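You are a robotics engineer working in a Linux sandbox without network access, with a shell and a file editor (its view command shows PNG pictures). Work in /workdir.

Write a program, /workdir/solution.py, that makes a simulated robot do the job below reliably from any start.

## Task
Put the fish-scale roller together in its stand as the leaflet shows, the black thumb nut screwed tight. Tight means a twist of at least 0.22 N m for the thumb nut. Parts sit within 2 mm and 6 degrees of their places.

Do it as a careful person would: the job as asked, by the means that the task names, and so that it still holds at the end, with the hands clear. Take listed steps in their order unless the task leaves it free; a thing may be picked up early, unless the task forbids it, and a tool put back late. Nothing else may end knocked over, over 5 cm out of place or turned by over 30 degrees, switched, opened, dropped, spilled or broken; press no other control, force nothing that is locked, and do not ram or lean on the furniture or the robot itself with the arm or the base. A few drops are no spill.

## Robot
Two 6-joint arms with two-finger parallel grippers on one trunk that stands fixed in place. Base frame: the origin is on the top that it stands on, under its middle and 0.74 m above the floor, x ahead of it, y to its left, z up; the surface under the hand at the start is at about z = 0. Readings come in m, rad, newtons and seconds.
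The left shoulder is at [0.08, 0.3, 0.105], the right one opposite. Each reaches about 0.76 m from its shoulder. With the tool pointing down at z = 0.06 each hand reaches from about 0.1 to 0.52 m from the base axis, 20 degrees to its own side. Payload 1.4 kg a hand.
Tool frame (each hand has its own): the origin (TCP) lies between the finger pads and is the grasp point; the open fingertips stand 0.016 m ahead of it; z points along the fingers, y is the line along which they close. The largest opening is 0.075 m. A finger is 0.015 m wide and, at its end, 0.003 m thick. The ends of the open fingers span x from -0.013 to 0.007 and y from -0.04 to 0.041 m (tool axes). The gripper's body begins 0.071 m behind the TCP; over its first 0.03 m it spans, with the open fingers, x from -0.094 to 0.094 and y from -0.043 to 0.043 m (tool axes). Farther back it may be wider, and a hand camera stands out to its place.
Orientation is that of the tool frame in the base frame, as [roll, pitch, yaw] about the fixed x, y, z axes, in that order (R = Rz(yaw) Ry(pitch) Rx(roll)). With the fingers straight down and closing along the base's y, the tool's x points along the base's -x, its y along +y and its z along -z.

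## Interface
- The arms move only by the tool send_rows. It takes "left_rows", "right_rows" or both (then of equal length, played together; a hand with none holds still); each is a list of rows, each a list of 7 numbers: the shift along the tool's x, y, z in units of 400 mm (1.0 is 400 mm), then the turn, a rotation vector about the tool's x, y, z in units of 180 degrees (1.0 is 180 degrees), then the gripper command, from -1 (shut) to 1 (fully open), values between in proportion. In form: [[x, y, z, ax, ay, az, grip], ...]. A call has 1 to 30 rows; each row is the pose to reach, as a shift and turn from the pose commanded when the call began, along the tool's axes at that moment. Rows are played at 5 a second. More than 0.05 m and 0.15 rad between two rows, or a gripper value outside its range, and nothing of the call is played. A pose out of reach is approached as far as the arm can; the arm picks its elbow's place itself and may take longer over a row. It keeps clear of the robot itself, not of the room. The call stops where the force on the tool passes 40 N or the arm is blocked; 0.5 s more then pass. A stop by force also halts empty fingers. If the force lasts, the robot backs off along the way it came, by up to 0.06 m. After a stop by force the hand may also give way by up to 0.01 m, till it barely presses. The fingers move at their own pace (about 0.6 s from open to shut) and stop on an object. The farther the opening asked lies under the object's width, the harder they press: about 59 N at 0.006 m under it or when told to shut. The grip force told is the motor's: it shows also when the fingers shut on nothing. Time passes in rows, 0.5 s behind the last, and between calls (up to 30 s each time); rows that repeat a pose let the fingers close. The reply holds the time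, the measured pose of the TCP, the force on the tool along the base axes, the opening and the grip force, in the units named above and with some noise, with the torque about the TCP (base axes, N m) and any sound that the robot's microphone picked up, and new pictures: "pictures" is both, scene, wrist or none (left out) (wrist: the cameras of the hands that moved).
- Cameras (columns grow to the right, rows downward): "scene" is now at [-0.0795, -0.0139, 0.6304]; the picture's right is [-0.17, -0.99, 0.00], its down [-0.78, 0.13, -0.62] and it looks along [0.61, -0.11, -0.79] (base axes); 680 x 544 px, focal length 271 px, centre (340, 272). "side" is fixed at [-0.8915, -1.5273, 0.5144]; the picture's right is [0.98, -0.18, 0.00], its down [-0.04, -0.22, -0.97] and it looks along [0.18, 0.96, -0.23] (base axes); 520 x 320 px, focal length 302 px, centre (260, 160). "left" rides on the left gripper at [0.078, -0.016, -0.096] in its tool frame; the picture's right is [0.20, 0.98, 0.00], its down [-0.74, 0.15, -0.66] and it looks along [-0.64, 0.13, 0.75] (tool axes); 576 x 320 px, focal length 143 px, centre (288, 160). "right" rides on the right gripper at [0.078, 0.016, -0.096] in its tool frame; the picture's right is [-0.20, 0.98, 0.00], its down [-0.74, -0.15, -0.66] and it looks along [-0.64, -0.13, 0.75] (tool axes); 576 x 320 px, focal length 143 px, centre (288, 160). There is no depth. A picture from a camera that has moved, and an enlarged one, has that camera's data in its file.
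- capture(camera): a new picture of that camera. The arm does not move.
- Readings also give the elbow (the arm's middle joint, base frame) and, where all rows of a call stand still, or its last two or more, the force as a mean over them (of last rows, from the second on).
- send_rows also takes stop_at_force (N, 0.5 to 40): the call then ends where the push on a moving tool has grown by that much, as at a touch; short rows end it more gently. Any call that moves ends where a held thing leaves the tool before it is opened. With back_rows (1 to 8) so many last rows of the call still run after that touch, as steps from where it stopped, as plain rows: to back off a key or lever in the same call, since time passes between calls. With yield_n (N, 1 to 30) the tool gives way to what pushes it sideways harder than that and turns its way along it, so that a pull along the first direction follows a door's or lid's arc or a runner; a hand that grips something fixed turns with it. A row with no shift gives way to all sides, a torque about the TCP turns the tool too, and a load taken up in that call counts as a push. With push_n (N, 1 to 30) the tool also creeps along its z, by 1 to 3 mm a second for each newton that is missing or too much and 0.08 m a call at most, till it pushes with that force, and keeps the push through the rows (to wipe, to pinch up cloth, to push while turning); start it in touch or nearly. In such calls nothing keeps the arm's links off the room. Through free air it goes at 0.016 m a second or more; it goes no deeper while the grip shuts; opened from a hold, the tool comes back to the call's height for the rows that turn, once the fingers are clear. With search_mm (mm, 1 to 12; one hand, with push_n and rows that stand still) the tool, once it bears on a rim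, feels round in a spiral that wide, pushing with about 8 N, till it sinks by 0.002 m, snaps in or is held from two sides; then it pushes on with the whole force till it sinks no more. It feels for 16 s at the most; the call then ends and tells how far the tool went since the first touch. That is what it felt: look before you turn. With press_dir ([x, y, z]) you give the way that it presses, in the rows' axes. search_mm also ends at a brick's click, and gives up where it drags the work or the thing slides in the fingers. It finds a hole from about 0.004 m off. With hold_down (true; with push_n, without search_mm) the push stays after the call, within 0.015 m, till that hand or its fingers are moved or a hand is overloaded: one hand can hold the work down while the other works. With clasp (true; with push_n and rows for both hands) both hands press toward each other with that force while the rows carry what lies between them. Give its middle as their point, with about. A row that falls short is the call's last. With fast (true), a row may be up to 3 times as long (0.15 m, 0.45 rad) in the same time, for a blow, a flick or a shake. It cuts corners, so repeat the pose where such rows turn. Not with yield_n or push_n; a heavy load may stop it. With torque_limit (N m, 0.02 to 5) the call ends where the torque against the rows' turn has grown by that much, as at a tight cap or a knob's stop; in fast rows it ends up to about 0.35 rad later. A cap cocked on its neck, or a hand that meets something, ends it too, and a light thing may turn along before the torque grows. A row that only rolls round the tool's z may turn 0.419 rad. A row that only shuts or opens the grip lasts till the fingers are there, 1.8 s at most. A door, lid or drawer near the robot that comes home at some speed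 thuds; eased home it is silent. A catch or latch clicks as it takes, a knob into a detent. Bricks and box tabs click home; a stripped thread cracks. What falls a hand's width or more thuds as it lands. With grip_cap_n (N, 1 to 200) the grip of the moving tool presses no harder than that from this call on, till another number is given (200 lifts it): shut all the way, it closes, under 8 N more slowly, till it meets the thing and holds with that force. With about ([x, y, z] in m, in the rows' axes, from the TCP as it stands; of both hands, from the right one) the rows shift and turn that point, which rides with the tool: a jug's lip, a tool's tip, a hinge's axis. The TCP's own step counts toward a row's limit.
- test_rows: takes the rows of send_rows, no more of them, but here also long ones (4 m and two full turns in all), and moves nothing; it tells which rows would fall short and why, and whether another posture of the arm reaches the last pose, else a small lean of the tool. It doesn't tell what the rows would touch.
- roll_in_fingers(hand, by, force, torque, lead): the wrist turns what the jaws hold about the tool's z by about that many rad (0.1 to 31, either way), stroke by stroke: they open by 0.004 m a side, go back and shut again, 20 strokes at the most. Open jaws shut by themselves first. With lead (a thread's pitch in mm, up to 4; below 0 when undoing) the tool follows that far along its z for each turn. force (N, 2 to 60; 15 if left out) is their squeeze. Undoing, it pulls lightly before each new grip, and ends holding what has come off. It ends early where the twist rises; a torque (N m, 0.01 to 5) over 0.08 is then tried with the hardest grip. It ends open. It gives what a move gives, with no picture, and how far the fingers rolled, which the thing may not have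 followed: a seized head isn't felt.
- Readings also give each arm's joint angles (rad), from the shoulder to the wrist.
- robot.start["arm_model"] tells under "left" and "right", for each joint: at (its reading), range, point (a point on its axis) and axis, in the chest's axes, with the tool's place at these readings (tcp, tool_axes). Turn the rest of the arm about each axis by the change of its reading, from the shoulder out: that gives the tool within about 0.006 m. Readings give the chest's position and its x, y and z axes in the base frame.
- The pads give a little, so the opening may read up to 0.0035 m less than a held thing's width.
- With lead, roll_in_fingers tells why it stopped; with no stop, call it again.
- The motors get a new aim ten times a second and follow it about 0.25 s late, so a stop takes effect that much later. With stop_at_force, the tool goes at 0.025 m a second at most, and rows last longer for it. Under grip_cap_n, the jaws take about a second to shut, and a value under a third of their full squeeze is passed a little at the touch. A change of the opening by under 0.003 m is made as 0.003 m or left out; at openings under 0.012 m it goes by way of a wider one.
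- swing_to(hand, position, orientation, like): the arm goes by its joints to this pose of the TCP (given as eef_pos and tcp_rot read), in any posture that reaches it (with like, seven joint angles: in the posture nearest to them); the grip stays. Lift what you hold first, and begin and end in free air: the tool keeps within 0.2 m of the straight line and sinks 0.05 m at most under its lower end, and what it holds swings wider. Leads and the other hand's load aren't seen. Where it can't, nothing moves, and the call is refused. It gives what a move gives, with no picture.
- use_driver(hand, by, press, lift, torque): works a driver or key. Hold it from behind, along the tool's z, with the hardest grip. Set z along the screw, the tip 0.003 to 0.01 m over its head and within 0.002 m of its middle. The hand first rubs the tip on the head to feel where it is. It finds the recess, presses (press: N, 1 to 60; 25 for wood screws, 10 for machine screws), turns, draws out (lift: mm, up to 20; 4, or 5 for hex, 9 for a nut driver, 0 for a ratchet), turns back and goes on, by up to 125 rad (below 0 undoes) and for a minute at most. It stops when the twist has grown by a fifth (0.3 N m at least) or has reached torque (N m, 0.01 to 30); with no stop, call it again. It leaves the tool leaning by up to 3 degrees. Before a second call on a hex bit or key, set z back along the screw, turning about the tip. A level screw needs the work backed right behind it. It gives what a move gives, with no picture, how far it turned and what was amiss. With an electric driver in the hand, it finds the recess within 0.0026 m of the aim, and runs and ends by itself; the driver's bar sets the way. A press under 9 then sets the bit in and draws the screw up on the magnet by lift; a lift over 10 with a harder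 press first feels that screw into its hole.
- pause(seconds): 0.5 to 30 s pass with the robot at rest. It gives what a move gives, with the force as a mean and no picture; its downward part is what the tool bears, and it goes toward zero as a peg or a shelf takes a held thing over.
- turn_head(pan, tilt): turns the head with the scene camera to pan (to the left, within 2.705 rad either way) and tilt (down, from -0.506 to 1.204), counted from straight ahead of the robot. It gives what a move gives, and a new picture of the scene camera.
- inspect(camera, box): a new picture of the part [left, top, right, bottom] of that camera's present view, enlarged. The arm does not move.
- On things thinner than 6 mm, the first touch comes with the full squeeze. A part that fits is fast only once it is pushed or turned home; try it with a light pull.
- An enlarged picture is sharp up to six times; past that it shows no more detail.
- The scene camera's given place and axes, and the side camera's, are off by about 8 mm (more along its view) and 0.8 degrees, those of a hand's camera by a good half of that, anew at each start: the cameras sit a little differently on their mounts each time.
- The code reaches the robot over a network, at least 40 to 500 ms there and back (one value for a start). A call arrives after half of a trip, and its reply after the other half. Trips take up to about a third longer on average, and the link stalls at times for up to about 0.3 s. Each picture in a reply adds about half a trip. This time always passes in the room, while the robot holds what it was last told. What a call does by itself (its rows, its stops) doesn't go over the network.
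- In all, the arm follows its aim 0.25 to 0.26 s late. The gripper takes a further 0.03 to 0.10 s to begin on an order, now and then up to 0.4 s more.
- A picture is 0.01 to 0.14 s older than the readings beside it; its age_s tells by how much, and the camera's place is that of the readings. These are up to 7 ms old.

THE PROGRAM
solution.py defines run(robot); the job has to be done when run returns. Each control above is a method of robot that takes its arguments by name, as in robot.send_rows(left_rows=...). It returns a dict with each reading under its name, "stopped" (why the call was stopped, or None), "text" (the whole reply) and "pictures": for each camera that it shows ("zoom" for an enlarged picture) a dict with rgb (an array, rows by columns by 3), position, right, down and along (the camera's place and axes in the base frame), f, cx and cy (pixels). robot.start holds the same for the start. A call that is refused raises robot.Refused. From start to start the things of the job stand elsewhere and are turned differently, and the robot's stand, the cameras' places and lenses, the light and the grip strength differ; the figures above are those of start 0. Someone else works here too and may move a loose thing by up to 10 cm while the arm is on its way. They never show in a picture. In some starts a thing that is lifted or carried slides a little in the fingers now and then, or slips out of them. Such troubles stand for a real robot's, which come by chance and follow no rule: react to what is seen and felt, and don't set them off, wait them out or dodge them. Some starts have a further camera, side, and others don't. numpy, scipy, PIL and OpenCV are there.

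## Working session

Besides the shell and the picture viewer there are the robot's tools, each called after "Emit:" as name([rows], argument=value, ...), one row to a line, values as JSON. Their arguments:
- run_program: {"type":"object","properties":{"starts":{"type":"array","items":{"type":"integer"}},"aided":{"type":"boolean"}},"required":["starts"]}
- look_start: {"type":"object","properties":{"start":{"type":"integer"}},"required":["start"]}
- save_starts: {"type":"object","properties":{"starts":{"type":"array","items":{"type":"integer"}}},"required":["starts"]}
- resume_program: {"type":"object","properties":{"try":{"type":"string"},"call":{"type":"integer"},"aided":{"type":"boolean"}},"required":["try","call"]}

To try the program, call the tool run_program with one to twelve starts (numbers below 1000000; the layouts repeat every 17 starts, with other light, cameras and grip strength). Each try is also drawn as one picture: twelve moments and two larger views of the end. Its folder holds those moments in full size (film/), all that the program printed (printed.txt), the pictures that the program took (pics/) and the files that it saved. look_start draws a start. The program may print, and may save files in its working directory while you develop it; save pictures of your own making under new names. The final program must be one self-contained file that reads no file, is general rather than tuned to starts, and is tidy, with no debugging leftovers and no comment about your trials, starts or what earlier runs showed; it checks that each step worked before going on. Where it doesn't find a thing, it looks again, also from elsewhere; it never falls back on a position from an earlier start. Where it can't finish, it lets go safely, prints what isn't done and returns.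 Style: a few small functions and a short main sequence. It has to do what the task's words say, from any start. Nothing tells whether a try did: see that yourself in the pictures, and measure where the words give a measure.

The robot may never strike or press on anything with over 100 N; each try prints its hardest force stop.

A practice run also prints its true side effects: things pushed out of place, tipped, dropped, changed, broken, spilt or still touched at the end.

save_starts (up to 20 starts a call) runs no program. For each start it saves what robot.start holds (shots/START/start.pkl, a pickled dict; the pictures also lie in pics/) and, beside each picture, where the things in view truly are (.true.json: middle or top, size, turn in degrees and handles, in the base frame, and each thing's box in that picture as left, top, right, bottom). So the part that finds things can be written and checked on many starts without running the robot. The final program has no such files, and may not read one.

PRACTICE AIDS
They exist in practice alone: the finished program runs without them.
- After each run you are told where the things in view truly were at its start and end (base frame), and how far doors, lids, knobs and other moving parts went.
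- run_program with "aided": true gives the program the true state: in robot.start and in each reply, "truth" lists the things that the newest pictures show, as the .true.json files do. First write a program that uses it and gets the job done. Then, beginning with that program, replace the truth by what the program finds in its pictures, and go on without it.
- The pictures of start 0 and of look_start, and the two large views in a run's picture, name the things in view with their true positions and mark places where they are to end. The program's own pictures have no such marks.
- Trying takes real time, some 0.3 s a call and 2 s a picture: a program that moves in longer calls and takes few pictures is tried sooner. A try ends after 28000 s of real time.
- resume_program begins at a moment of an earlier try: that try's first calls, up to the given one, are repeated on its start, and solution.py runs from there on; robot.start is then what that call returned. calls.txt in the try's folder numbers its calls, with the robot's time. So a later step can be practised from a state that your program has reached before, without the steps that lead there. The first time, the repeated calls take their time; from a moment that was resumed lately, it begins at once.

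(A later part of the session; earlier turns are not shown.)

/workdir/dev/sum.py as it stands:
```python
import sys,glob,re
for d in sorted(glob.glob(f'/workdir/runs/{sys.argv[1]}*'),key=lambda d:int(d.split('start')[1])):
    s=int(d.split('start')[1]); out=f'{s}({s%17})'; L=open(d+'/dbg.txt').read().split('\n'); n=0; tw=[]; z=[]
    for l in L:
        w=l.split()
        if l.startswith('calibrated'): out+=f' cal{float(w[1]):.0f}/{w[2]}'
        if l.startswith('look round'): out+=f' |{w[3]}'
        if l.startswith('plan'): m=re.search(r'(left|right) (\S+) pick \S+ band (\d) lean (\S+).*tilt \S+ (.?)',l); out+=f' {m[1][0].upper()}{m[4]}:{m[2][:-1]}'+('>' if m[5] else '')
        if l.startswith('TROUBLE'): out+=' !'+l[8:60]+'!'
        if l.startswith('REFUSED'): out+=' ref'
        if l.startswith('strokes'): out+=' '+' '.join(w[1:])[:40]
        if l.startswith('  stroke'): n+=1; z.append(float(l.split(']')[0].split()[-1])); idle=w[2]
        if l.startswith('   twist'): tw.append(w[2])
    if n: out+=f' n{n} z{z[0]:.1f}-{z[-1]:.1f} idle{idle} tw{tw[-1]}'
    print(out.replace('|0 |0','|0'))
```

Emit:
run_program(starts=[38,39,40,41,44,46,48,53,54,58,70,75])

```text
start 38: the program ran to its end; ended at 1384 s after 1097 calls; force stops 0; side effects: none; picture: runs/034_start38/film.png
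truly, at the start (base frame, m): roller stand middle [0.221, 0.152, 0.023], turned 113.0 degrees; roller handle middle [0.463, 0.019, 0.09], turned 47.0 degrees; stitch disc middle [0.365, -0.124, 0.022], turned -89.0 degrees; narrow spacer middle [0.298, -0.02, 0.023], turned -89.0 degrees; scale drum middle [0.233, -0.095, 0.026], turned 52.0 degrees; wide spacer middle [0.165, -0.117, 0.008], turned 128.0 degrees; stitch disc middle [0.363, -0.019, 0.022], turned -89.0 degrees; thumb nut middle [0.197, -0.217, 0.01], turned 50.0 degrees; roller pan middle [0.344, -0.08, 0.016], turned -89.0 degrees; leaflet middle [0.626, 0.145, 0.133], turned -78.0 degrees; sprinkles jar middle [0.331, -0.574, 0.035], turned -88.0 degrees; garnish pan middle [0.489, -0.082, -0.247], turned -83.0 degrees
truly, at the end (base frame, m): roller stand middle [0.221, 0.152, 0.023], turned 113.0 degrees; roller handle middle [0.222, 0.152, 0.094], turned 113.0 degrees; stitch disc middle [0.221, 0.152, 0.101], turned -99.0 degrees; scale drum middle [0.221, 0.153, 0.128], turned 7.0 degrees; wide spacer middle [0.221, 0.153, 0.149], turned -100.0 degrees; stitch disc middle [0.221, 0.153, 0.161], turned -68.0 degrees; thumb nut middle [0.222, 0.152, 0.175], turned 104.0 degrees; sprinkles jar middle [0.331, -0.574, 0.035], turned -88.0 degrees

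start 39: the program ran to its end; ended at 1450 s after 967 calls; force stops 0; side effects: none; picture: runs/034_start39/film.png
truly, at the start (base frame, m): roller stand middle [0.219, 0.135, 0.023], turned -97.0 degrees; roller handle middle [0.421, -0.1, 0.09], turned -124.0 degrees; stitch disc middle [0.346, -0.235, 0.022], turned -96.0 degrees; narrow spacer middle [0.292, -0.124, 0.023], turned -96.0 degrees; scale drum middle [0.141, -0.068, 0.013], turned -143.0 degrees; wide spacer middle [0.128, -0.166, 0.008], turned -53.0 degrees; stitch disc middle [0.357, -0.13, 0.022], turned -96.0 degrees; thumb nut middle [0.187, -0.187, 0.019], turned 56.0 degrees; roller pan middle [0.331, -0.188, 0.016], turned -96.0 degrees; leaflet middle [0.654, 0.135, 0.133], turned -102.0 degrees; sprinkles jar middle [0.19, -0.656, 0.035], turned -101.0 degrees
truly, at the end (base frame, m): roller stand middle [0.219, 0.135, 0.023], turned -97.0 degrees; roller handle middle [0.219, 0.134, 0.094], turned -99.0 degrees; stitch disc middle [0.219, 0.134, 0.161], turned -66.0 degrees; narrow spacer middle [0.219, 0.135, 0.11], turned -148.0 degrees; scale drum middle [0.218, 0.135, 0.128], turned -26.0 degrees; wide spacer middle [0.219, 0.135, 0.149], turned 14.0 degrees; stitch disc middle [0.218, 0.135, 0.101], turned 9.0 degrees; thumb nut middle [0.219, 0.134, 0.175], turned 100.0 degrees; sprinkles jar middle [0.19, -0.656, 0.035], turned -101.0 degrees; roller pan middle [0.332, -0.188, 0.016], turned -96.0 degrees

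start 40: the program ran to its end; ended at 1309 s after 990 calls; force stops 0; side effects: none; picture: runs/034_start40/film.png
truly, at the start (base frame, m): roller stand middle [0.263, 0.157, 0.023], turned 11.0 degrees; roller handle middle [0.392, -0.167, 0.09], turned 62.0 degrees; stitch disc middle [0.332, -0.166, 0.022], turned -83.0 degrees; narrow spacer middle [0.254, -0.071, 0.023], turned -83.0 degrees; scale drum middle [0.139, -0.184, 0.022], turned 73.0 degrees; wide spacer middle [0.127, -0.093, 0.015], turned -122.0 degrees; stitch disc middle [0.318, -0.062, 0.022], turned -83.0 degrees; thumb nut middle [0.22, -0.22, 0.018], turned 64.0 degrees; roller pan middle [0.306, -0.124, 0.016], turned -83.0 degrees; leaflet middle [0.601, 0.12, 0.133], turned -84.0 degrees; sprinkles jar middle [0.295, -0.635, 0.035], turned -91.0 degrees; garnish pan middle [0.476, -0.151, -0.247], turned -86.0 degrees
truly, at the end (base frame, m): roller stand middle [0.263, 0.157, 0.023], turned 11.0 degrees; roller handle middle [0.263, 0.156, 0.094], turned 100.0 degrees; stitch disc middle [0.263, 0.156, 0.161], turned -69.0 degrees; scale drum middle [0.263, 0.156, 0.128], turned 164.0 degrees; wide spacer middle [0.263, 0.156, 0.149], turned 136.0 degrees; stitch disc middle [0.263, 0.156, 0.101], turned -109.0 degrees; thumb nut middle [0.263, 0.156, 0.175], turned 100.0 degrees; sprinkles jar middle [0.295, -0.635, 0.035], turned -91.0 degrees; roller pan middle [0.306, -0.125, 0.016], turned -82.0 degrees

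start 41: the program ran to its end; ended at 410 s after 237 calls; force stops 0; side effects: none; picture: runs/034_start41/film.png
truly, at the start (base frame, m): roller stand middle [0.223, 0.312, 0.023], turned -105.0 degrees; roller handle middle [0.553, -0.165, 0.016], turned -87.0 degrees; stitch disc middle [0.349, -0.136, 0.022], turned -90.0 degrees; narrow spacer middle [0.284, -0.031, 0.023], turned -90.0 degrees; scale drum middle [0.267, -0.14, 0.021], turned -111.0 degrees; wide spacer middle [0.129, -0.084, 0.008], turned -107.0 degrees; stitch disc middle [0.349, -0.031, 0.022], turned -90.0 degrees; thumb nut middle [0.272, -0.221, 0.014], turned 138.0 degrees; leaflet middle [0.607, 0.191, 0.133], turned -88.0 degrees; roller pan middle [0.329, -0.091, 0.016], turned -90.0 degrees; sprinkles jar middle [0.24, -0.571, 0.035], turned -95.0 degrees
truly, at the end (base frame, m): roller stand middle [0.242, 0.243, 0.023], turned -107.0 degrees; roller handle middle [0.553, -0.165, 0.016], turned -87.0 degrees; stitch disc middle [0.349, -0.136, 0.022], turned -90.0 degrees; narrow spacer middle [0.284, -0.031, 0.023], turned -90.0 degrees; scale drum middle [0.267, -0.14, 0.021], turned -111.0 degrees; wide spacer middle [0.129, -0.084, 0.008], turned -107.0 degrees; stitch disc middle [0.349, -0.031, 0.022], turned -90.0 degrees; thumb nut middle [0.272, -0.221, 0.014], turned 138.0 degrees; sprinkles jar middle [0.24, -0.571, 0.035], turned -95.0 degrees
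Stopped, as the stand has moved: the handle is not in its place, the lower stitch disc is not in its place, the narrow spacer is not in its place, the scale drum is not in its place, the wide spacer is not in its place, the upper stitch disc is not in its place, the thumb nut is not in its place, the thumb nut is not tight

start 44: the program ran to its end; ended at 1465 s after 1183 calls; force stops 0; side effects: none; picture: runs/034_start44/film.png
truly, at the start (base frame, m): roller stand middle [0.193, 0.142, 0.023], turned -158.0 degrees; roller handle middle [0.46, -0.087, 0.086], turned -84.0 degrees; stitch disc middle [0.321, -0.157, 0.022], turned -102.0 degrees; narrow spacer middle [0.278, -0.041, 0.023], turned -102.0 degrees; scale drum middle [0.232, -0.152, 0.021], turned 119.0 degrees; wide spacer middle [0.118, -0.036, 0.008], turned 1.0 degrees; stitch disc middle [0.342, -0.054, 0.022], turned -102.0 degrees; thumb nut middle [0.094, -0.118, 0.01], turned 55.0 degrees; roller pan middle [0.31, -0.109, 0.016], turned -102.0 degrees; leaflet middle [0.656, 0.178, 0.133], turned -101.0 degrees; sprinkles jar middle [0.125, -0.561, 0.035], turned -107.0 degrees; garnish pan middle [0.43, -0.144, -0.247], turned -102.0 degrees
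truly, at the end (base frame, m): roller stand middle [0.193, 0.142, 0.023], turned -158.0 degrees; roller handle middle [0.192, 0.141, 0.094], turned -69.0 degrees; stitch disc middle [0.192, 0.141, 0.101], turned -106.0 degrees; scale drum middle [0.192, 0.141, 0.128], turned 78.0 degrees; wide spacer middle [0.193, 0.142, 0.149], turned -87.0 degrees; stitch disc middle [0.193, 0.142, 0.161], turned -92.0 degrees; thumb nut middle [0.192, 0.141, 0.175], turned 100.0 degrees; sprinkles jar middle [0.125, -0.561, 0.035], turned -107.0 degrees; roller pan middle [0.309, -0.108, 0.016], turned -102.0 degrees

start 46: the program ran to its end; ended at 1376 s after 1040 calls; force stops 0; side effects: none; picture: runs/034_start46/film.png
truly, at the start (base frame, m): roller stand middle [0.236, 0.151, 0.023], turned 143.0 degrees; roller handle middle [0.474, -0.135, 0.09], turned -168.0 degrees; stitch disc middle [0.387, -0.118, 0.022], turned -77.0 degrees; narrow spacer middle [0.3, -0.03, 0.023], turned -77.0 degrees; scale drum middle [0.194, -0.16, 0.021], turned 172.0 degrees; wide spacer middle [0.299, -0.171, 0.016], turned 10.0 degrees; stitch disc middle [0.364, -0.016, 0.022], turned -77.0 degrees; thumb nut middle [0.116, -0.077, 0.01], turned -142.0 degrees; leaflet middle [0.561, 0.307, 0.133], turned -78.0 degrees; roller pan middle [0.358, -0.079, 0.016], turned -77.0 degrees; sprinkles jar middle [0.375, -0.567, 0.035], turned -82.0 degrees
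truly, at the end (base frame, m): roller stand middle [0.333, 0.169, 0.023], turned 128.0 degrees; roller handle middle [0.332, 0.169, 0.094], turned 127.0 degrees; stitch disc middle [0.333, 0.169, 0.101], turned -113.0 degrees; narrow spacer middle [0.333, 0.169, 0.11], turned -65.0 degrees; scale drum middle [0.333, 0.169, 0.128], turned -67.0 degrees; wide spacer middle [0.333, 0.169, 0.149], turned 40.0 degrees; stitch disc middle [0.333, 0.169, 0.161], turned -74.0 degrees; thumb nut middle [0.332, 0.169, 0.175], turned -52.0 degrees; sprinkles jar middle [0.375, -0.567, 0.035], turned -82.0 degrees; leaflet middle [0.561, 0.307, 0.133], turned -78.0 degrees

start 48: the program ran to its end; ended at 1740 s after 997 calls; force stops 0; side effects: none; picture: runs/034_start48/film.png
truly, at the start (base frame, m): roller stand middle [0.235, 0.142, 0.023], turned 106.0 degrees; roller handle middle [0.469, -0.042, 0.086], turned -21.0 degrees; stitch disc middle [0.353, -0.116, 0.022], turned -86.0 degrees; narrow spacer middle [0.281, -0.016, 0.023], turned -86.0 degrees; scale drum middle [0.153, -0.115, 0.02], turned 118.0 degrees; wide spacer middle [0.254, -0.183, 0.019], turned -36.0 degrees; stitch disc middle [0.346, -0.011, 0.022], turned -86.0 degrees; thumb nut middle [0.288, -0.121, 0.018], turned -86.0 degrees; leaflet middle [0.624, 0.244, 0.133], turned -90.0 degrees; roller pan middle [0.33, -0.073, 0.016], turned -86.0 degrees; sprinkles jar middle [0.317, -0.589, 0.035], turned -92.0 degrees
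truly, at the end (base frame, m): roller stand middle [0.235, 0.142, 0.023], turned 106.0 degrees; roller handle middle [0.235, 0.141, 0.094], turned -74.0 degrees; stitch disc middle [0.235, 0.141, 0.161], turned -135.0 degrees; narrow spacer middle [0.235, 0.141, 0.11], turned -115.0 degrees; scale drum middle [0.236, 0.141, 0.128], turned -108.0 degrees; wide spacer middle [0.235, 0.141, 0.149], turned -53.0 degrees; stitch disc middle [0.235, 0.141, 0.101], turned 7.0 degrees; thumb nut middle [0.235, 0.141, 0.175], turned -90.0 degrees; sprinkles jar middle [0.317, -0.589, 0.035], turned -92.0 degrees

start 53: the program ran to its end; ended at 155 s after 80 calls; force stops 0; side effects: none; picture: runs/034_start53/film.png
truly, at the start (base frame, m): roller stand middle [0.223, 0.208, 0.023], turned 0.0 degrees; roller handle middle [0.542, -0.137, 0.017], turned 1.0 degrees; stitch disc middle [0.348, -0.202, 0.022], turned -89.0 degrees; narrow spacer middle [0.282, -0.098, 0.023], turned -89.0 degrees; scale drum middle [0.148, -0.214, 0.02], turned -71.0 degrees; wide spacer middle [0.133, -0.146, 0.008], turned 171.0 degrees; stitch disc middle [0.347, -0.097, 0.022], turned -89.0 degrees; thumb nut middle [0.114, -0.074, 0.01], turned 81.0 degrees; roller pan middle [0.327, -0.157, 0.016], turned -89.0 degrees; leaflet middle [0.621, 0.152, 0.133], turned -87.0 degrees; sprinkles jar middle [0.243, -0.638, 0.035], turned -94.0 degrees
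truly, at the end (base frame, m): roller stand middle [0.223, 0.208, 0.023], turned 0.0 degrees; roller handle middle [0.542, -0.137, 0.017], turned 1.0 degrees; stitch disc middle [0.348, -0.202, 0.022], turned -89.0 degrees; narrow spacer middle [0.282, -0.098, 0.023], turned -89.0 degrees; scale drum middle [0.148, -0.214, 0.02], turned -71.0 degrees; wide spacer middle [0.133, -0.146, 0.008], turned 171.0 degrees; stitch disc middle [0.347, -0.097, 0.022], turned -89.0 degrees; thumb nut middle [0.114, -0.074, 0.01], turned 81.0 degrees; sprinkles jar middle [0.243, -0.638, 0.035], turned -94.0 degrees; roller pan middle [0.327, -0.157, 0.016], turned -89.0 degrees
Stopped, as the stand has moved: the handle is not in its place, the lower stitch disc is not in its place, the narrow spacer is not in its place, the scale drum is not in its place, the wide spacer is not in its place, the upper stitch disc is not in its place, the thumb nut is not in its place, the thumb nut is not tight

start 54: the program ran to its end; ended at 1449 s after 1089 calls; force stops 0; side effects: none; picture: runs/034_start54/film.png
truly, at the start (base frame, m): roller stand middle [0.221, 0.172, 0.023], turned -23.0 degrees; roller handle middle [0.566, 0.039, 0.016], turned 13.0 degrees; stitch disc middle [0.388, -0.12, 0.022], turned -77.0 degrees; narrow spacer middle [0.301, -0.032, 0.023], turned -77.0 degrees; scale drum middle [0.24, -0.245, 0.02], turned -5.0 degrees; wide spacer middle [0.293, -0.2, 0.02], turned 100.0 degrees; stitch disc middle [0.364, -0.017, 0.022], turned -77.0 degrees; thumb nut middle [0.131, -0.034, 0.01], turned -49.0 degrees; leaflet middle [0.58, 0.273, 0.133], turned -79.0 degrees; roller pan middle [0.358, -0.08, 0.016], turned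 -77.0 degrees; sprinkles jar middle [0.379, -0.568, 0.035], turned -82.0 degrees; pond cake middle [0.41, 0.25, -0.221], turned -77.0 degrees; garnish pan middle [0.482, -0.062, -0.247], turned -77.0 degrees
truly, at the end (base frame, m): roller stand middle [0.221, 0.172, 0.023], turned -23.0 degrees; roller handle middle [0.221, 0.172, 0.094], turned 156.0 degrees; stitch disc middle [0.221, 0.172, 0.101], turned -89.0 degrees; scale drum middle [0.221, 0.172, 0.128], turned 146.0 degrees; wide spacer middle [0.221, 0.172, 0.149], turned -22.0 degrees; stitch disc middle [0.221, 0.172, 0.161], turned 111.0 degrees; thumb nut middle [0.221, 0.172, 0.175], turned 53.0 degrees; sprinkles jar middle [0.379, -0.568, 0.035], turned -82.0 degrees

start 58: the program ran to its end; ended at 1785 s after 1360 calls; force stops 0; side effects: none; picture: runs/034_start58/film.png
truly, at the start (base frame, m): roller stand middle [0.223, 0.312, 0.023], turned -105.0 degrees; roller handle middle [0.553, -0.165, 0.016], turned -87.0 degrees; stitch disc middle [0.349, -0.136, 0.022], turned -90.0 degrees; narrow spacer middle [0.284, -0.031, 0.023], turned -90.0 degrees; scale drum middle [0.267, -0.14, 0.021], turned -111.0 degrees; wide spacer middle [0.129, -0.084, 0.008], turned -107.0 degrees; stitch disc middle [0.349, -0.031, 0.022], turned -90.0 degrees; thumb nut middle [0.272, -0.221, 0.014], turned 138.0 degrees; leaflet middle [0.607, 0.191, 0.133], turned -88.0 degrees; roller pan middle [0.329, -0.091, 0.016], turned -90.0 degrees; sprinkles jar middle [0.24, -0.571, 0.035], turned -95.0 degrees
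truly, at the end (base frame, m): roller stand middle [0.223, 0.312, 0.023], turned -105.0 degrees; roller handle middle [0.223, 0.311, 0.094], turned -16.0 degrees; stitch disc middle [0.223, 0.311, 0.101], turned -16.0 degrees; scale drum middle [0.223, 0.311, 0.128], turned -81.0 degrees; wide spacer middle [0.223, 0.311, 0.149], turned 78.0 degrees; stitch disc middle [0.223, 0.311, 0.161], turned -30.0 degrees; thumb nut middle [0.223, 0.311, 0.175], turned -93.0 degrees; sprinkles jar middle [0.24, -0.571, 0.035], turned -95.0 degrees

start 70: the program ran to its end; ended at 149 s after 83 calls; force stops 0; side effects: none; picture: runs/034_start70/film.png
truly, at the start (base frame, m): roller stand middle [0.223, 0.208, 0.023], turned 0.0 degrees; roller handle middle [0.542, -0.137, 0.017], turned 1.0 degrees; stitch disc middle [0.348, -0.202, 0.022], turned -89.0 degrees; narrow spacer middle [0.282, -0.098, 0.023], turned -89.0 degrees; scale drum middle [0.148, -0.214, 0.02], turned -71.0 degrees; wide spacer middle [0.133, -0.146, 0.008], turned 171.0 degrees; stitch disc middle [0.347, -0.097, 0.022], turned -89.0 degrees; thumb nut middle [0.114, -0.074, 0.01], turned 81.0 degrees; roller pan middle [0.327, -0.157, 0.016], turned -89.0 degrees; leaflet middle [0.621, 0.152, 0.133], turned -87.0 degrees; sprinkles jar middle [0.243, -0.638, 0.035], turned -94.0 degrees
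truly, at the end (base frame, m): roller stand middle [0.223, 0.208, 0.023], turned 0.0 degrees; roller handle middle [0.542, -0.137, 0.017], turned 1.0 degrees; stitch disc middle [0.348, -0.202, 0.022], turned -89.0 degrees; narrow spacer middle [0.282, -0.098, 0.023], turned -89.0 degrees; scale drum middle [0.148, -0.214, 0.02], turned -71.0 degrees; wide spacer middle [0.133, -0.146, 0.008], turned 171.0 degrees; stitch disc middle [0.347, -0.097, 0.022], turned -89.0 degrees; thumb nut middle [0.114, -0.074, 0.01], turned 81.0 degrees; sprinkles jar middle [0.243, -0.638, 0.035], turned -94.0 degrees; roller pan middle [0.327, -0.157, 0.016], turned -89.0 degrees
Stopped, as the stand has moved: the handle is not in its place, the lower stitch disc is not in its place, the narrow spacer is not in its place, the scale drum is not in its place, the wide spacer is not in its place, the upper stitch disc is not in its place, the thumb nut is not in its place, the thumb nut is not tight

start 75: the program ran to its end; ended at 399 s after 210 calls; force stops 0; side effects: none; picture: runs/034_start75/film.png
truly, at the start (base frame, m): roller stand middle [0.223, 0.312, 0.023], turned -105.0 degrees; roller handle middle [0.553, -0.165, 0.016], turned -87.0 degrees; stitch disc middle [0.349, -0.136, 0.022], turned -90.0 degrees; narrow spacer middle [0.284, -0.031, 0.023], turned -90.0 degrees; scale drum middle [0.267, -0.14, 0.021], turned -111.0 degrees; wide spacer middle [0.129, -0.084, 0.008], turned -107.0 degrees; stitch disc middle [0.349, -0.031, 0.022], turned -90.0 degrees; thumb nut middle [0.272, -0.221, 0.014], turned 138.0 degrees; leaflet middle [0.607, 0.191, 0.133], turned -88.0 degrees; roller pan middle [0.329, -0.091, 0.016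], turned -90.0 degrees; sprinkles jar middle [0.24, -0.571, 0.035], turned -95.0 degrees
truly, at the end (base frame, m): roller stand middle [0.223, 0.312, 0.023], turned -105.0 degrees; roller handle middle [0.553, -0.165, 0.016], turned -87.0 degrees; stitch disc middle [0.349, -0.136, 0.022], turned -90.0 degrees; narrow spacer middle [0.284, -0.031, 0.023], turned -90.0 degrees; scale drum middle [0.267, -0.14, 0.021], turned -111.0 degrees; wide spacer middle [0.129, -0.084, 0.008], turned -107.0 degrees; stitch disc middle [0.349, -0.031, 0.022], turned -90.0 degrees; thumb nut middle [0.272, -0.221, 0.014], turned 138.0 degrees; sprinkles jar middle [0.24, -0.571, 0.035], turned -95.0 degrees
Stopped, as the stand has moved: the handle is not in its place, the lower stitch disc is not in its place, the narrow spacer is not in its place, the scale drum is not in its place, the wide spacer is not in its place, the upper stitch disc is not in its place, the thumb nut is not in its place, the thumb nut is not tight
```

```bash
cd /workdir/dev; python3 sum.py 034 | cut -c1-600; grep -c crack ../runs/034*/dbg.txt | grep -v :0
```

```text
38(4) |0 ref ref ref ref ref ref !there is no clear way! |0 ref ref ref ref ref ref !there is no clear way! |0 cal62/17/2.6 |0 L60:0.6 |1 R45:1.1 |2 R35:0.9 |3 R40:0.3 |4 L20:0.9 |5 L20:0.5 |6 L25:1.1 |7 left 14 30 n19 z171.9-164.8 idle0.04 tw0.35
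39(5) |0 cal119/17/3.6 |0 L60:0.6 |1 L45:1.1 |2 L15:1.2 |3 L20:0.5 |4 L30:1.1 ref !the arm cannot go that way! |4 L30:1.1 |5 R25:0.8 |6 L20:0.7 |7 left 11 31 n19 z171.8-164.7 idle0.05 tw0.37
40(6) |0 cal86/17/2.8 |0 R60:0.5 |1 L40:1.2 |2 R35:0.8 |3 L50:0.5 |4 R35:0.4 |5 L25:0.2 |6 L25:0.7 |7 left 14 31 n18 z171.8-165.0 idle0.05 tw0.37
41(7) |0 !the stand has moved! |0 ref ref ref ref ref ref !there is no clear way! |0 !the stand has moved! |0 !the stand has moved!
44(10) |0 cal62/17/2.5 |0 R60:0.6 |1 R45:1.0 |2 L35:1.0 |3 R30:0.5 |4 R30:0.6 |5 L20:0.7 |6 L20:0.5 |7 left 17 28 n20 z172.1-165.0 idle0.01 tw0.36
46(12) |0 !the stand has moved! |0 cal75/17/2.9 |0 R60:0.5 |1 R45:0.8 |2 L35:0.8 |3 L25:0.3 |4 L20:0.8 |5 L20:0.4 |6 L20:0.4 |7 left 11 31 n18 z171.6-164.8 idle0.02 tw0.39
48(14) |0 !the stand has moved! |0 cal110/17/3.2 |0 R60:0.6 |1 L45:1.0 |2 R35:0.8 |3 L25:0.4 |4 R35:1.0 |5 L25:0.7 |6 L20:0.5 |7 left 23 27 n21 z171.2-164.6 idle0.03 tw0.36
53(2) |0 !the stand has moved! |0 !the stand has moved! |0 !the stand has moved! |0 !the stand has moved!
54(3) |0 cal98/17/3.9 |0 L130:5.3> |0 L60:1.0 |1 R45:1.0 |2 R35:1.0 |3 R40:0.3 |4 R40:0.8 |5 L25:0.3 |6 L20:0.4 |7 left 20 30 n19 z172.0-164.9 idle0.04 tw0.39
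58(7) |0 ref ref ref ref ref ref !there is no clear way! |0 cal125/17/3.0 |0 R120:6.9> |0 R80:1.7 !the roller is not where it was! |0 !the roller is not where it was! |0 R70:0.9 |1 L30:1.6 |2 L20:1.5 |3 L25:0.7 |4 L25:0.8 |5 L25:0.5 |6 R25:2.1> |6 L20:0.9 |7 left 17 23 n25 z172.0-164.7 idle0.04 tw0.36
70(2) |0 !the stand has moved! |0 !the stand has moved! |0 !the stand has moved! |0 !the stand has moved!
75(7) |0 !the stand has moved! |0 !the stand has moved! |0 !the stand has moved! |0 !the stand has moved!
```

```bash
cd /workdir; wc -l src/* dev/dbg.py; cat src/g_survey.py
```

```text
  170 src/a_geometry.py
   76 src/b_models.py
  112 src/c_vision.py
  223 src/d_robot.py
  107 src/e_search.py
  124 src/f_bench.py
  150 src/g_survey.py
  105 src/h_plan.py
  187 src/i_handling.py
   98 src/j_screw.py
   97 src/k_main.py
   26 dev/dbg.py
 1475 total
# ---------------------------------------------------------------- keeping track of things

LEVEL = (0.004, 0.004, 0.1, 0.02, 0.02, 0.004)  # how far a thing that stands flat may turn and shift in a fit


def measure(bench, thing, views, guesses, span, spread=None, shape=None, but=(), least=0.42):
    """Fits a thing near the poses that are guessed for it. Gives its pose, or None if it is not seen there."""
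    view, shape, screens = views[0], shape or thing.shape, bench.screens(views[0].eye, thing, *but)
    spread = spread or (0.15, 0.15, 0.15 if thing.turns else 0.001, 0.008, 0.008, 0.008)
    if isinstance(thing, Part) and thing.turns:
        guesses = [T @ spin(Z, k * 2 * np.pi / 3 / thing.turns) for T in guesses for k in (0, -1, 1)]

    def best(starts, reaches):
        return max((fit(shape, views, start, reach + (5, 3, 2, 2), spread, screens) for start in starts for reach in reaches), key=lambda f: f[1])

    slid = sorted((slide(shape, view, T, span, screens) for T in guesses), key=lambda s: -s[1])
    found = best([*guesses[:3], *[T for T, _ in slid[:10]]], [(), (18, 12, 8)])[0]
    ray = found[:3, 3] - view.T[:3, 3]
    found, match, _ = best([shift(ray * k) @ found for k in (0, -0.015, 0.015)], [()])
    shown = len(shape.edges(view, found, screens)[0]) / (len(shape.edges(view, found)[0]) + 1)
    dbg("  measure", thing.name, view.eye.name, f"{match:.2f} {shown:.2f}", (offset(guesses[0], found) * U).round(1), *[keep(v, shape, found, screens, thing.name) for v in views])  #DBG
    return found if match > least and shown > 0.25 else None


def observe(bench, thing, eye, least=0.42):
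    """Measures a thing in a new close picture of the place where it should be."""
    view = eye.look(apply(thing.T, thing.points), 0.016)
    guess, spread = (thing.T, None) if isinstance(thing, Part) else (level(thing.T), LEVEL)
    return measure(bench, thing, [view], [guess], 0.012, spread, but=[bench.pan], least=least)


def grounded(bench, part, T, eye):
    """The pose, moved along the line of sight till the part is no lower than what lies under it."""
    ray, sunk = (T - eye.camera())[:3, 3], bench.floor(T, -0.015) - apply(T, part.points)[:, 2].min()
    return shift(ray / ray[2] * max(sunk, 0)) @ T


def search(bench, thing, eye):
    """Looks for a thing in all that a camera shows. Gives its pose or None."""
    view = eye.look()
    if not isinstance(thing, Part):
        T, match = find_upright(thing, view)
        dbg("search", thing.name, eye.name, T[:3, 3] * 1000, round(match, 2))  #DBG
        if thing is bench.leaflet:
            return T if match > 0.45 else None
        return measure(bench, thing, [eye.look(apply(T, thing.points), 0.02)], [T], 0.02, LEVEL)
    plain, best = bench_colour(view), (None, 0.48)
    for at in blobs(thing, view, plain, bench.screens(eye, thing, bench.stand, bench.pan) + [(solid, np.eye(4)) for solid in BODY]):
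        if best[1] < (0.82 if thing.turns == 4 else 0.68) and sum(np.linalg.norm((at - place)[:2]) < 0.025 for place in thing.missed) < 2:
            found = examine(thing, eye.look(at, 0.045 + thing.middle[2] / 2), at, plain, bench.solids(thing))
            dbg("search", thing.name, eye.name, at * 1000, round(found[1], 2))  #DBG
            best = max(best, found, key=lambda f: f[1])
    return None if best[0] is None else grounded(bench, thing, best[0], eye)


def confirm(bench, thing, eye):
    """Sees whether a thing is where it should be. If it is not, its pose becomes None."""
    T = None if thing.T is None else observe(bench, thing, eye, 0.5)
    if T is not None and isinstance(thing, Part):
        across_view = np.cross(apply(T - thing.T, thing.middle), unit((T - eye.camera())[:3, 3]))
        T = thing.T if np.linalg.norm(across_view) < 4.5 * MM and tilt(inv(T) @ thing.T) < 15 * DEG else None
    thing.T = T


def locate(bench, thing):
    confirm(bench, thing, bench.head)
    if thing.T is None and not bench.in_hand(thing):
        thing.T = search(bench, thing, bench.head)


def check_seat(bench, eye):
    """Counts the part that was last brought to the roller as built, if the camera sees it in its place."""
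    part = bench.offered
    if part in bench.to_do() and part.T is None and not bench.in_hand(part):
        part.T = bench.seat(part)
        confirm(bench, part, eye)
        if part.T is not None:
            bench.built.append(part)


def hunt(bench, thing):
    """Looks for a thing that the head has not found, with the hands' cameras from several places."""
    if thing.T is not None or bench.in_hand(thing):
        return
    for arm in bench.arms:
        for heading, out in ((-1.5, 0.2), (-1.2, 0.35), (-0.6, 0.2), (-0.5, 0.4), (0.1, 0.2), (0.2, 0.35), (0.8, 0.2)):
            q = arm.solve(arm.reaching(arm.side * heading, out, 0.25, out + 0.3))[0]
            if thing.T is None and bench.risk(arm, q[None], arm.gap, 0.02) < 0.3:
                with suppress(Trouble):
                    bench.travel(arm, q)
                    thing.T = search(bench, thing, arm)
        bench.park(arm)
    if thing.T is None:
        raise Trouble(f"the {thing.name} is nowhere to be seen")


def look_round(bench, things):
    """Takes the hands out of the way, and sees where the stand and these things are now."""
    bench.park(*bench.arms)
    locate(bench, bench.stand)
    hunt(bench, bench.stand)
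    bench.set_roller(bench.stand.T)
    check_seat(bench, bench.head)
    for thing in things:
        locate(bench, thing)
    t = max(a.reply["t"] for a in bench.arms); snap(bench, None, f"state{t:.0f}.pkl")  #DBG
    dbg("look round", t, len(bench.built), *[None if t.T is None else (t.T[:3, 3] * 1000).round() for t in (bench.stand, *things)])  #DBG


def calibrate(bench):
    """Finds the errors of the arms and cameras from looks at the stand."""
    stand, eyes, sightings = bench.stand, [bench.head, *bench.arms], []
    first = level(stand.T)

    def misfits(x):
        stand.T = moved(first, np.r_[0, 0, x[:3] * 0.01, 0])
        for eye, error in zip(eyes, np.split(x[3:], [6, 24])):
            eye.error = error * eye.ERRORS
        return np.concatenate([x[3:]] + [weight @ offset(eye.camera(q) @ seen, stand.T) for eye, q, seen, weight in sightings])

    def sight(eye, x):
        view, screens = eye.look(apply(stand.T, stand.points), 0.02), bench.screens(eye, stand)
        starts = [slide(stand.shape, view, moved(stand.T, np.r_[0, 0, turn, 0, 0, rise]), 0.05, screens)[0]
                  for turn in (-0.06, 0, 0.06) for rise in (-0.015, 0, 0.015)]
        T, match, certainty = max((fit(stand.shape, [view], T, (20, 14, 10, 6, 3, 2, 2), screens=screens) for T in starts), key=lambda f: f[1])
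        dbg("sight", eye.name, round(match, 2), offset(stand.T, T) * U)  #DBG
        if match > 0.93:
            doubt = inv(certainty) + np.diag(np.square([0.002] * 3 + [0.0006] * 3))
            sightings.append((eye, eye.q, inv(view.T) @ T, inv(np.linalg.cholesky(doubt))))
            x = least_squares(misfits, x, loss="soft_l1", f_scale=2, max_nfev=6).x
            if abs(misfits(x)).max() > 9:
                raise Trouble("the stand has moved")
        return x

    before = inv(bench.head.camera()) @ stand.T
    x = sight(bench.head, np.zeros(45))
    for arm in bench.arms:
        for q in bench.viewpoints(arm, apply(stand.T, Z * 0.045), 14, 0.04):
            if sum(sighting[0] is arm for sighting in sightings) < 8:
                bench.travel(arm, q, 0.05)
                x = sight(arm, x)
        bench.park(arm)
        T = observe(bench, stand, bench.head)
        if T is None or apart(bench.head.camera() @ before, T) > 0.006:
            raise Trouble("the stand has moved")
        if sum(sighting[0] is arm for sighting in sightings) < 3:
            raise Trouble(f"the {arm.name} hand's camera does not see the stand well")
    dbg("calibrated", np.square(misfits(x)).sum(), f"{len(sightings)}/{abs(misfits(x)).max():.1f}", stand.T[:3, 3] * 1000, *["\n" + str(e.error * 1000) for e in eyes])  #DBG
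```

```bash
cd /workdir; cat src/f_bench.py; cat src/k_main.py
```

```text
# ---------------------------------------------------------------- the bench

ROOM = [block(1000, 1000, -100, 0), block(1000, 50, 0, 1000, at=(0, 750))]  # the bench top and the wall on its left
BODY = [Solid(circle(40, 0, 8), circle(22, 400, 8, (-65, 0))), rod(52, 0, 12, n=8),  # the head's pole and the arms' feet
        *[solid for y in (300, -300) for solid in (rod(52, 0, 150, n=8, at=(60, y)), block(36, 100, 0, 22, at=(60, y)))]]


class Bench:
    """The robot, and what it knows of the things before it."""

    def __init__(self, robot):
        self.head, self.arms = Head(robot), [Arm(robot, "left"), Arm(robot, "right")]
        self.stand, self.pan, self.leaflet, self.parts = make_stand(), make_pan(), make_leaflet(), make_parts()
        self.built, self.offered, self.tight = [], None, False  # the parts seen in their places, and the last one brought there
        self.random = np.random.default_rng(0)

    def to_do(self):
        return self.parts[len(self.built):]

    def in_hand(self, thing):
        return any(arm.load is thing for arm in self.arms)

    def seat(self, part):
        return self.stand.T @ shift(Z * part.seat)

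    def set_roller(self, T):
        self.stand.T = T
        for part in self.built:
            part.T = self.seat(part)

    def floor(self, T, margin):
        """The height of the bench under a pose, or of the pan if that comes within the margin."""
        in_pan = self.pan.T is not None and (abs((inv(self.pan.T) @ T)[:2, 3]) < self.pan.bulk[0].points[:, :2].max(0) + margin).all()
        return 8 * MM * in_pan

    def solids(self, *but):
        things = (self.stand, self.pan, self.leaflet, *self.parts)
        return [(solid, thing.T) for thing in things if thing.T is not None and thing not in but for solid in thing.bulk]

    def screens(self, eye, *but):
        """Whatever may hide a thing from a camera."""
        found = self.solids(*but)
        for arm in self.arms:
            found += [(solid, arm.tool()) for solid in finger_solids(arm.gap + 0.005)] + (arm.solids() if arm is not eye else [])
            if arm.load and arm.load not in but:
                found += [(solid, arm.held()) for solid in arm.load.bulk]
        return found

    def risk(self, arm, q, gap, margin=0.0, laden=False):
        """How near each of these postures comes to anything: 0 far off, 1 at a touch."""
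        load = [np.c_[apply(arm.hold, arm.load.points), np.zeros(len(arm.load.points))]] if laden and arm.load else []
        balls, joints = np.concatenate([hand_balls(gap), *load]), arm.chain(q)[1]
        centres = np.concatenate([apply(arm.tool(q), balls[:, :3]), joints[:, 3:5]], axis=1)
        radii = np.r_[balls[:, 3], 0.045, 0.045]
        guards = apply(arm.tool(q), GUARD_BALLS[:, :3] * (1, arm.side, 1))
        upper, out = unit(joints[:, 2:3] - joints[:, 1:2]), guards - joints[:, 1:2]
        to_upper_arm = np.linalg.norm(out - np.clip((out * upper).sum(2), 0.018, 0.26)[..., None] * upper, axis=2)
        to_other_arm = np.linalg.norm(guards[..., :2] - arm.points[0, :2] * (1, -1), axis=2) - 0.088
        guard = (np.minimum(to_upper_arm, to_other_arm) - GUARD_BALLS[:, 3]).min(1) / 0.004
        refused = [np.linalg.norm(q - posture, axis=1) / 0.04 - 2.5 for posture in arm.refused]
        own = [solid.distance(centres) for solid in BODY]
        others = [solid.distance(centres) for solid in ROOM] + [solid.distance(apply(inv(T), centres)) for solid, T in self.solids()]
        soft = np.where(radii > 0.012, 0.007, 0.003)
        scaled = np.concatenate([(own - radii) / 0.008, (others - radii - np.reshape(margin, (-1, 1))) / soft])
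        return np.exp(-np.r_[scaled.min(2), [guard, *refused]].clip(-9)).sum(0)

    def route(self, arm, goal, margin):
        """Joint readings that lead to the goal, by the shortest clear way through some random postures."""
        ends = np.array([arm.aim, goal])
        limit, places = max(0.6, 1.2 * self.risk(arm, ends, arm.gap, 0, True).max()), arm.tool(ends)[:, :3, 3]

        def clear(q):
            T = arm.tool(q)
            away = np.linalg.norm(T[:, None, :3, 3] - places, axis=2).min(1)
            same, room = arm.solve(T)
            return (self.risk(arm, q, arm.gap, np.minimum(margin, away / 4), True) < limit) & (room > 0) & (abs(same - q).max(1) < 0.02)

        nodes = np.linspace(*ends, 400) + self.random.normal(size=(400, 6)) * self.random.uniform(0.05, 0.5, (400, 1))
        above = arm.solve(shift(np.outer((0.03, 0.08, 0.15), Z))[:, None] @ arm.tool(ends))[0]
        nodes = np.concatenate([*above, self.random.permutation(nodes)])
        nodes = np.concatenate([ends, nodes[clear(nodes)][:120]])
        cost = np.linalg.norm((nodes[:, None] - nodes) * (3, 3, 3, 2, 2, 1), axis=2) + 0.2
        for _ in range(600):
            before, way = dijkstra(cost, indices=1, return_predecessors=True)[1], [0]
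            while before[way[-1]] >= 0:
                way.append(before[way[-1]])
            blocked = [(a, b) for a, b in zip(way, way[1:]) if not clear(np.linspace(nodes[a], nodes[b], int(12 * cost[a, b]))).all()]
            if len(way) == 1:
                break
            if not blocked:
                return nodes[way[1:]]
            for a, b in blocked:
                cost[a, b] = cost[b, a] = 0
        raise Blocked("there is no clear way")

    def travel(self, arm, goal, margin=0.02):
        for attempt in range(6):
            with suppress(Blocked):
                return arm.move(self.route(arm, goal, margin * 0.7 ** attempt), 0.6 if arm.load else 0.9)
        raise Trouble("there is no clear way")

    def park(self, *arms):
        for arm in arms:
            if not arm.at_rest():
                self.travel(arm, arm.parked())
                arm.recentre()

    def viewpoints(self, arm, point, count, margin):
        """Postures, as unlike each other as can be, from which the hand's camera sees a point."""
        heading = np.arctan2(*(point - arm.points[0])[1::-1])
        low, high = (heading - 0.7, 0.15, 0.08, -0.1, -0.5, -1.0), (heading + 0.7, 0.6, 0.28, 1.2, 0.5, 1.0)
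        q, room = arm.solve(arm.reaching(*self.random.uniform(low, high, (20000, 6)).T))
        camera = arm.camera(q)
        ray = point - camera[:, :3, 3]
        in_view = (unit(ray) * unit(camera[:, :3, 2] - 0.1 * camera[:, :3, 1])).sum(1) > 0.88
        good = np.flatnonzero((room > 0.15) & in_view & (unit(ray)[:, 2] < -0.6))[:1000]
        good = good[self.risk(arm, q[good], WIDEST, margin) < 0.2] if len(good) else good
        q = q[good[np.argsort(np.linalg.norm(ray[good], axis=1))[:max(count, 2 * len(good) // 3)]]]
        chosen = list(q[:1])
        while len(chosen) < min(count, len(q)):
            chosen.append(q[np.linalg.norm(q[:, None] - chosen, axis=2).min(1).argmax()])
        return chosen


# ---------------------------------------------------------------- the job

def look_afresh(bench):
    things = [bench.leaflet, bench.pan, bench.parts[0]]
    for thing in things:
        thing.T = None
    look_round(bench, things)


def get_ready(bench):
    """Finds the large things, and calibrates the robot against the stand."""
    for tries_left in (3, 2, 1, 0):
        try:
            look_afresh(bench)
            calibrate(bench)
            return look_afresh(bench)
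        except Trouble as trouble:  #DBG
            dbg("TROUBLE", trouble)  #DBG
            for eye in (bench.head, *bench.arms): eye.error *= 0  #DBG
            if not tries_left: raise  #DBG
        except Trouble:
            for eye in (bench.head, *bench.arms):
                eye.error *= 0
            if not tries_left:
                raise


def advance(bench, part):
    """Brings a part to its seat, or to where it can be gripped better."""
    hunt(bench, part)
    holders = [(arm, None) for arm in bench.arms if arm.load]
    arm, rest = holders[0] if holders else pick(bench, part)
    rise = entry(part) - part.seat + 0.02
    tool = best_turn(bench, arm, bench.seat(part) @ spin(Z, YAWS[::9] if part.turns == 4 else YAWS), rise)
    if tool is None or rest is not None or arm.load is not part:
        return put_down(bench, arm, rest)
    bench.travel(arm, arm.solve(shift(Z * rise) @ tool)[0])
    insert(bench, arm)


def recover(bench, lay_down):
    """Gets the hands free after a step has failed."""
    if not bench.to_do() and not bench.tight:
        bench.built.pop().T = None  # a loose nut may have come off
    for arm in bench.arms:
        arm.grip(arm.opening)
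        if not arm.holding():
            arm.load = None
            arm.grip(arm.gap + 0.015)
        if not arm.at_rest():
            with suppress(Trouble):
                lift(bench, arm)
        if arm.load:
            try:
                check_hold(bench, arm)
            except Trouble:
                lay_down = True
            if lay_down:
                put_down(bench, arm)


def assemble(bench):
    """Works through the parts in the leaflet's order, looking again and trying anew where a step fails."""
    failures = 0
    for _ in range(50):
        try:
            if failures:
                recover(bench, failures % 2 == 0)
            if bench.tight:
                return bench.park(*bench.arms)
            look_round(bench, [bench.leaflet, bench.pan, *bench.to_do()])
            if bench.to_do():
                advance(bench, bench.to_do()[0])
            else:
                screw_down(bench, bench.parts[-1])
            failures = 0
        except Trouble as trouble:
            dbg("TROUBLE", trouble)  #DBG
            failures += 1
            if failures > 8:
                raise
    raise Trouble("too many tries")


def run(robot):
    bench = Bench(robot)
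    try:
        for arm in bench.arms:
            arm.draw_back()
        get_ready(bench)
        assemble(bench)
    except Trouble as trouble:
        with suppress(Trouble):
            recover(bench, True)
            bench.park(*bench.arms)
        undone = [f"the {part.name} is not in its place" for part in bench.to_do()]
        print(f"Stopped, as {trouble}:", ", ".join(undone + ["the thumb nut is not tight"] * (not bench.tight)) or "a hand is not clear")
```

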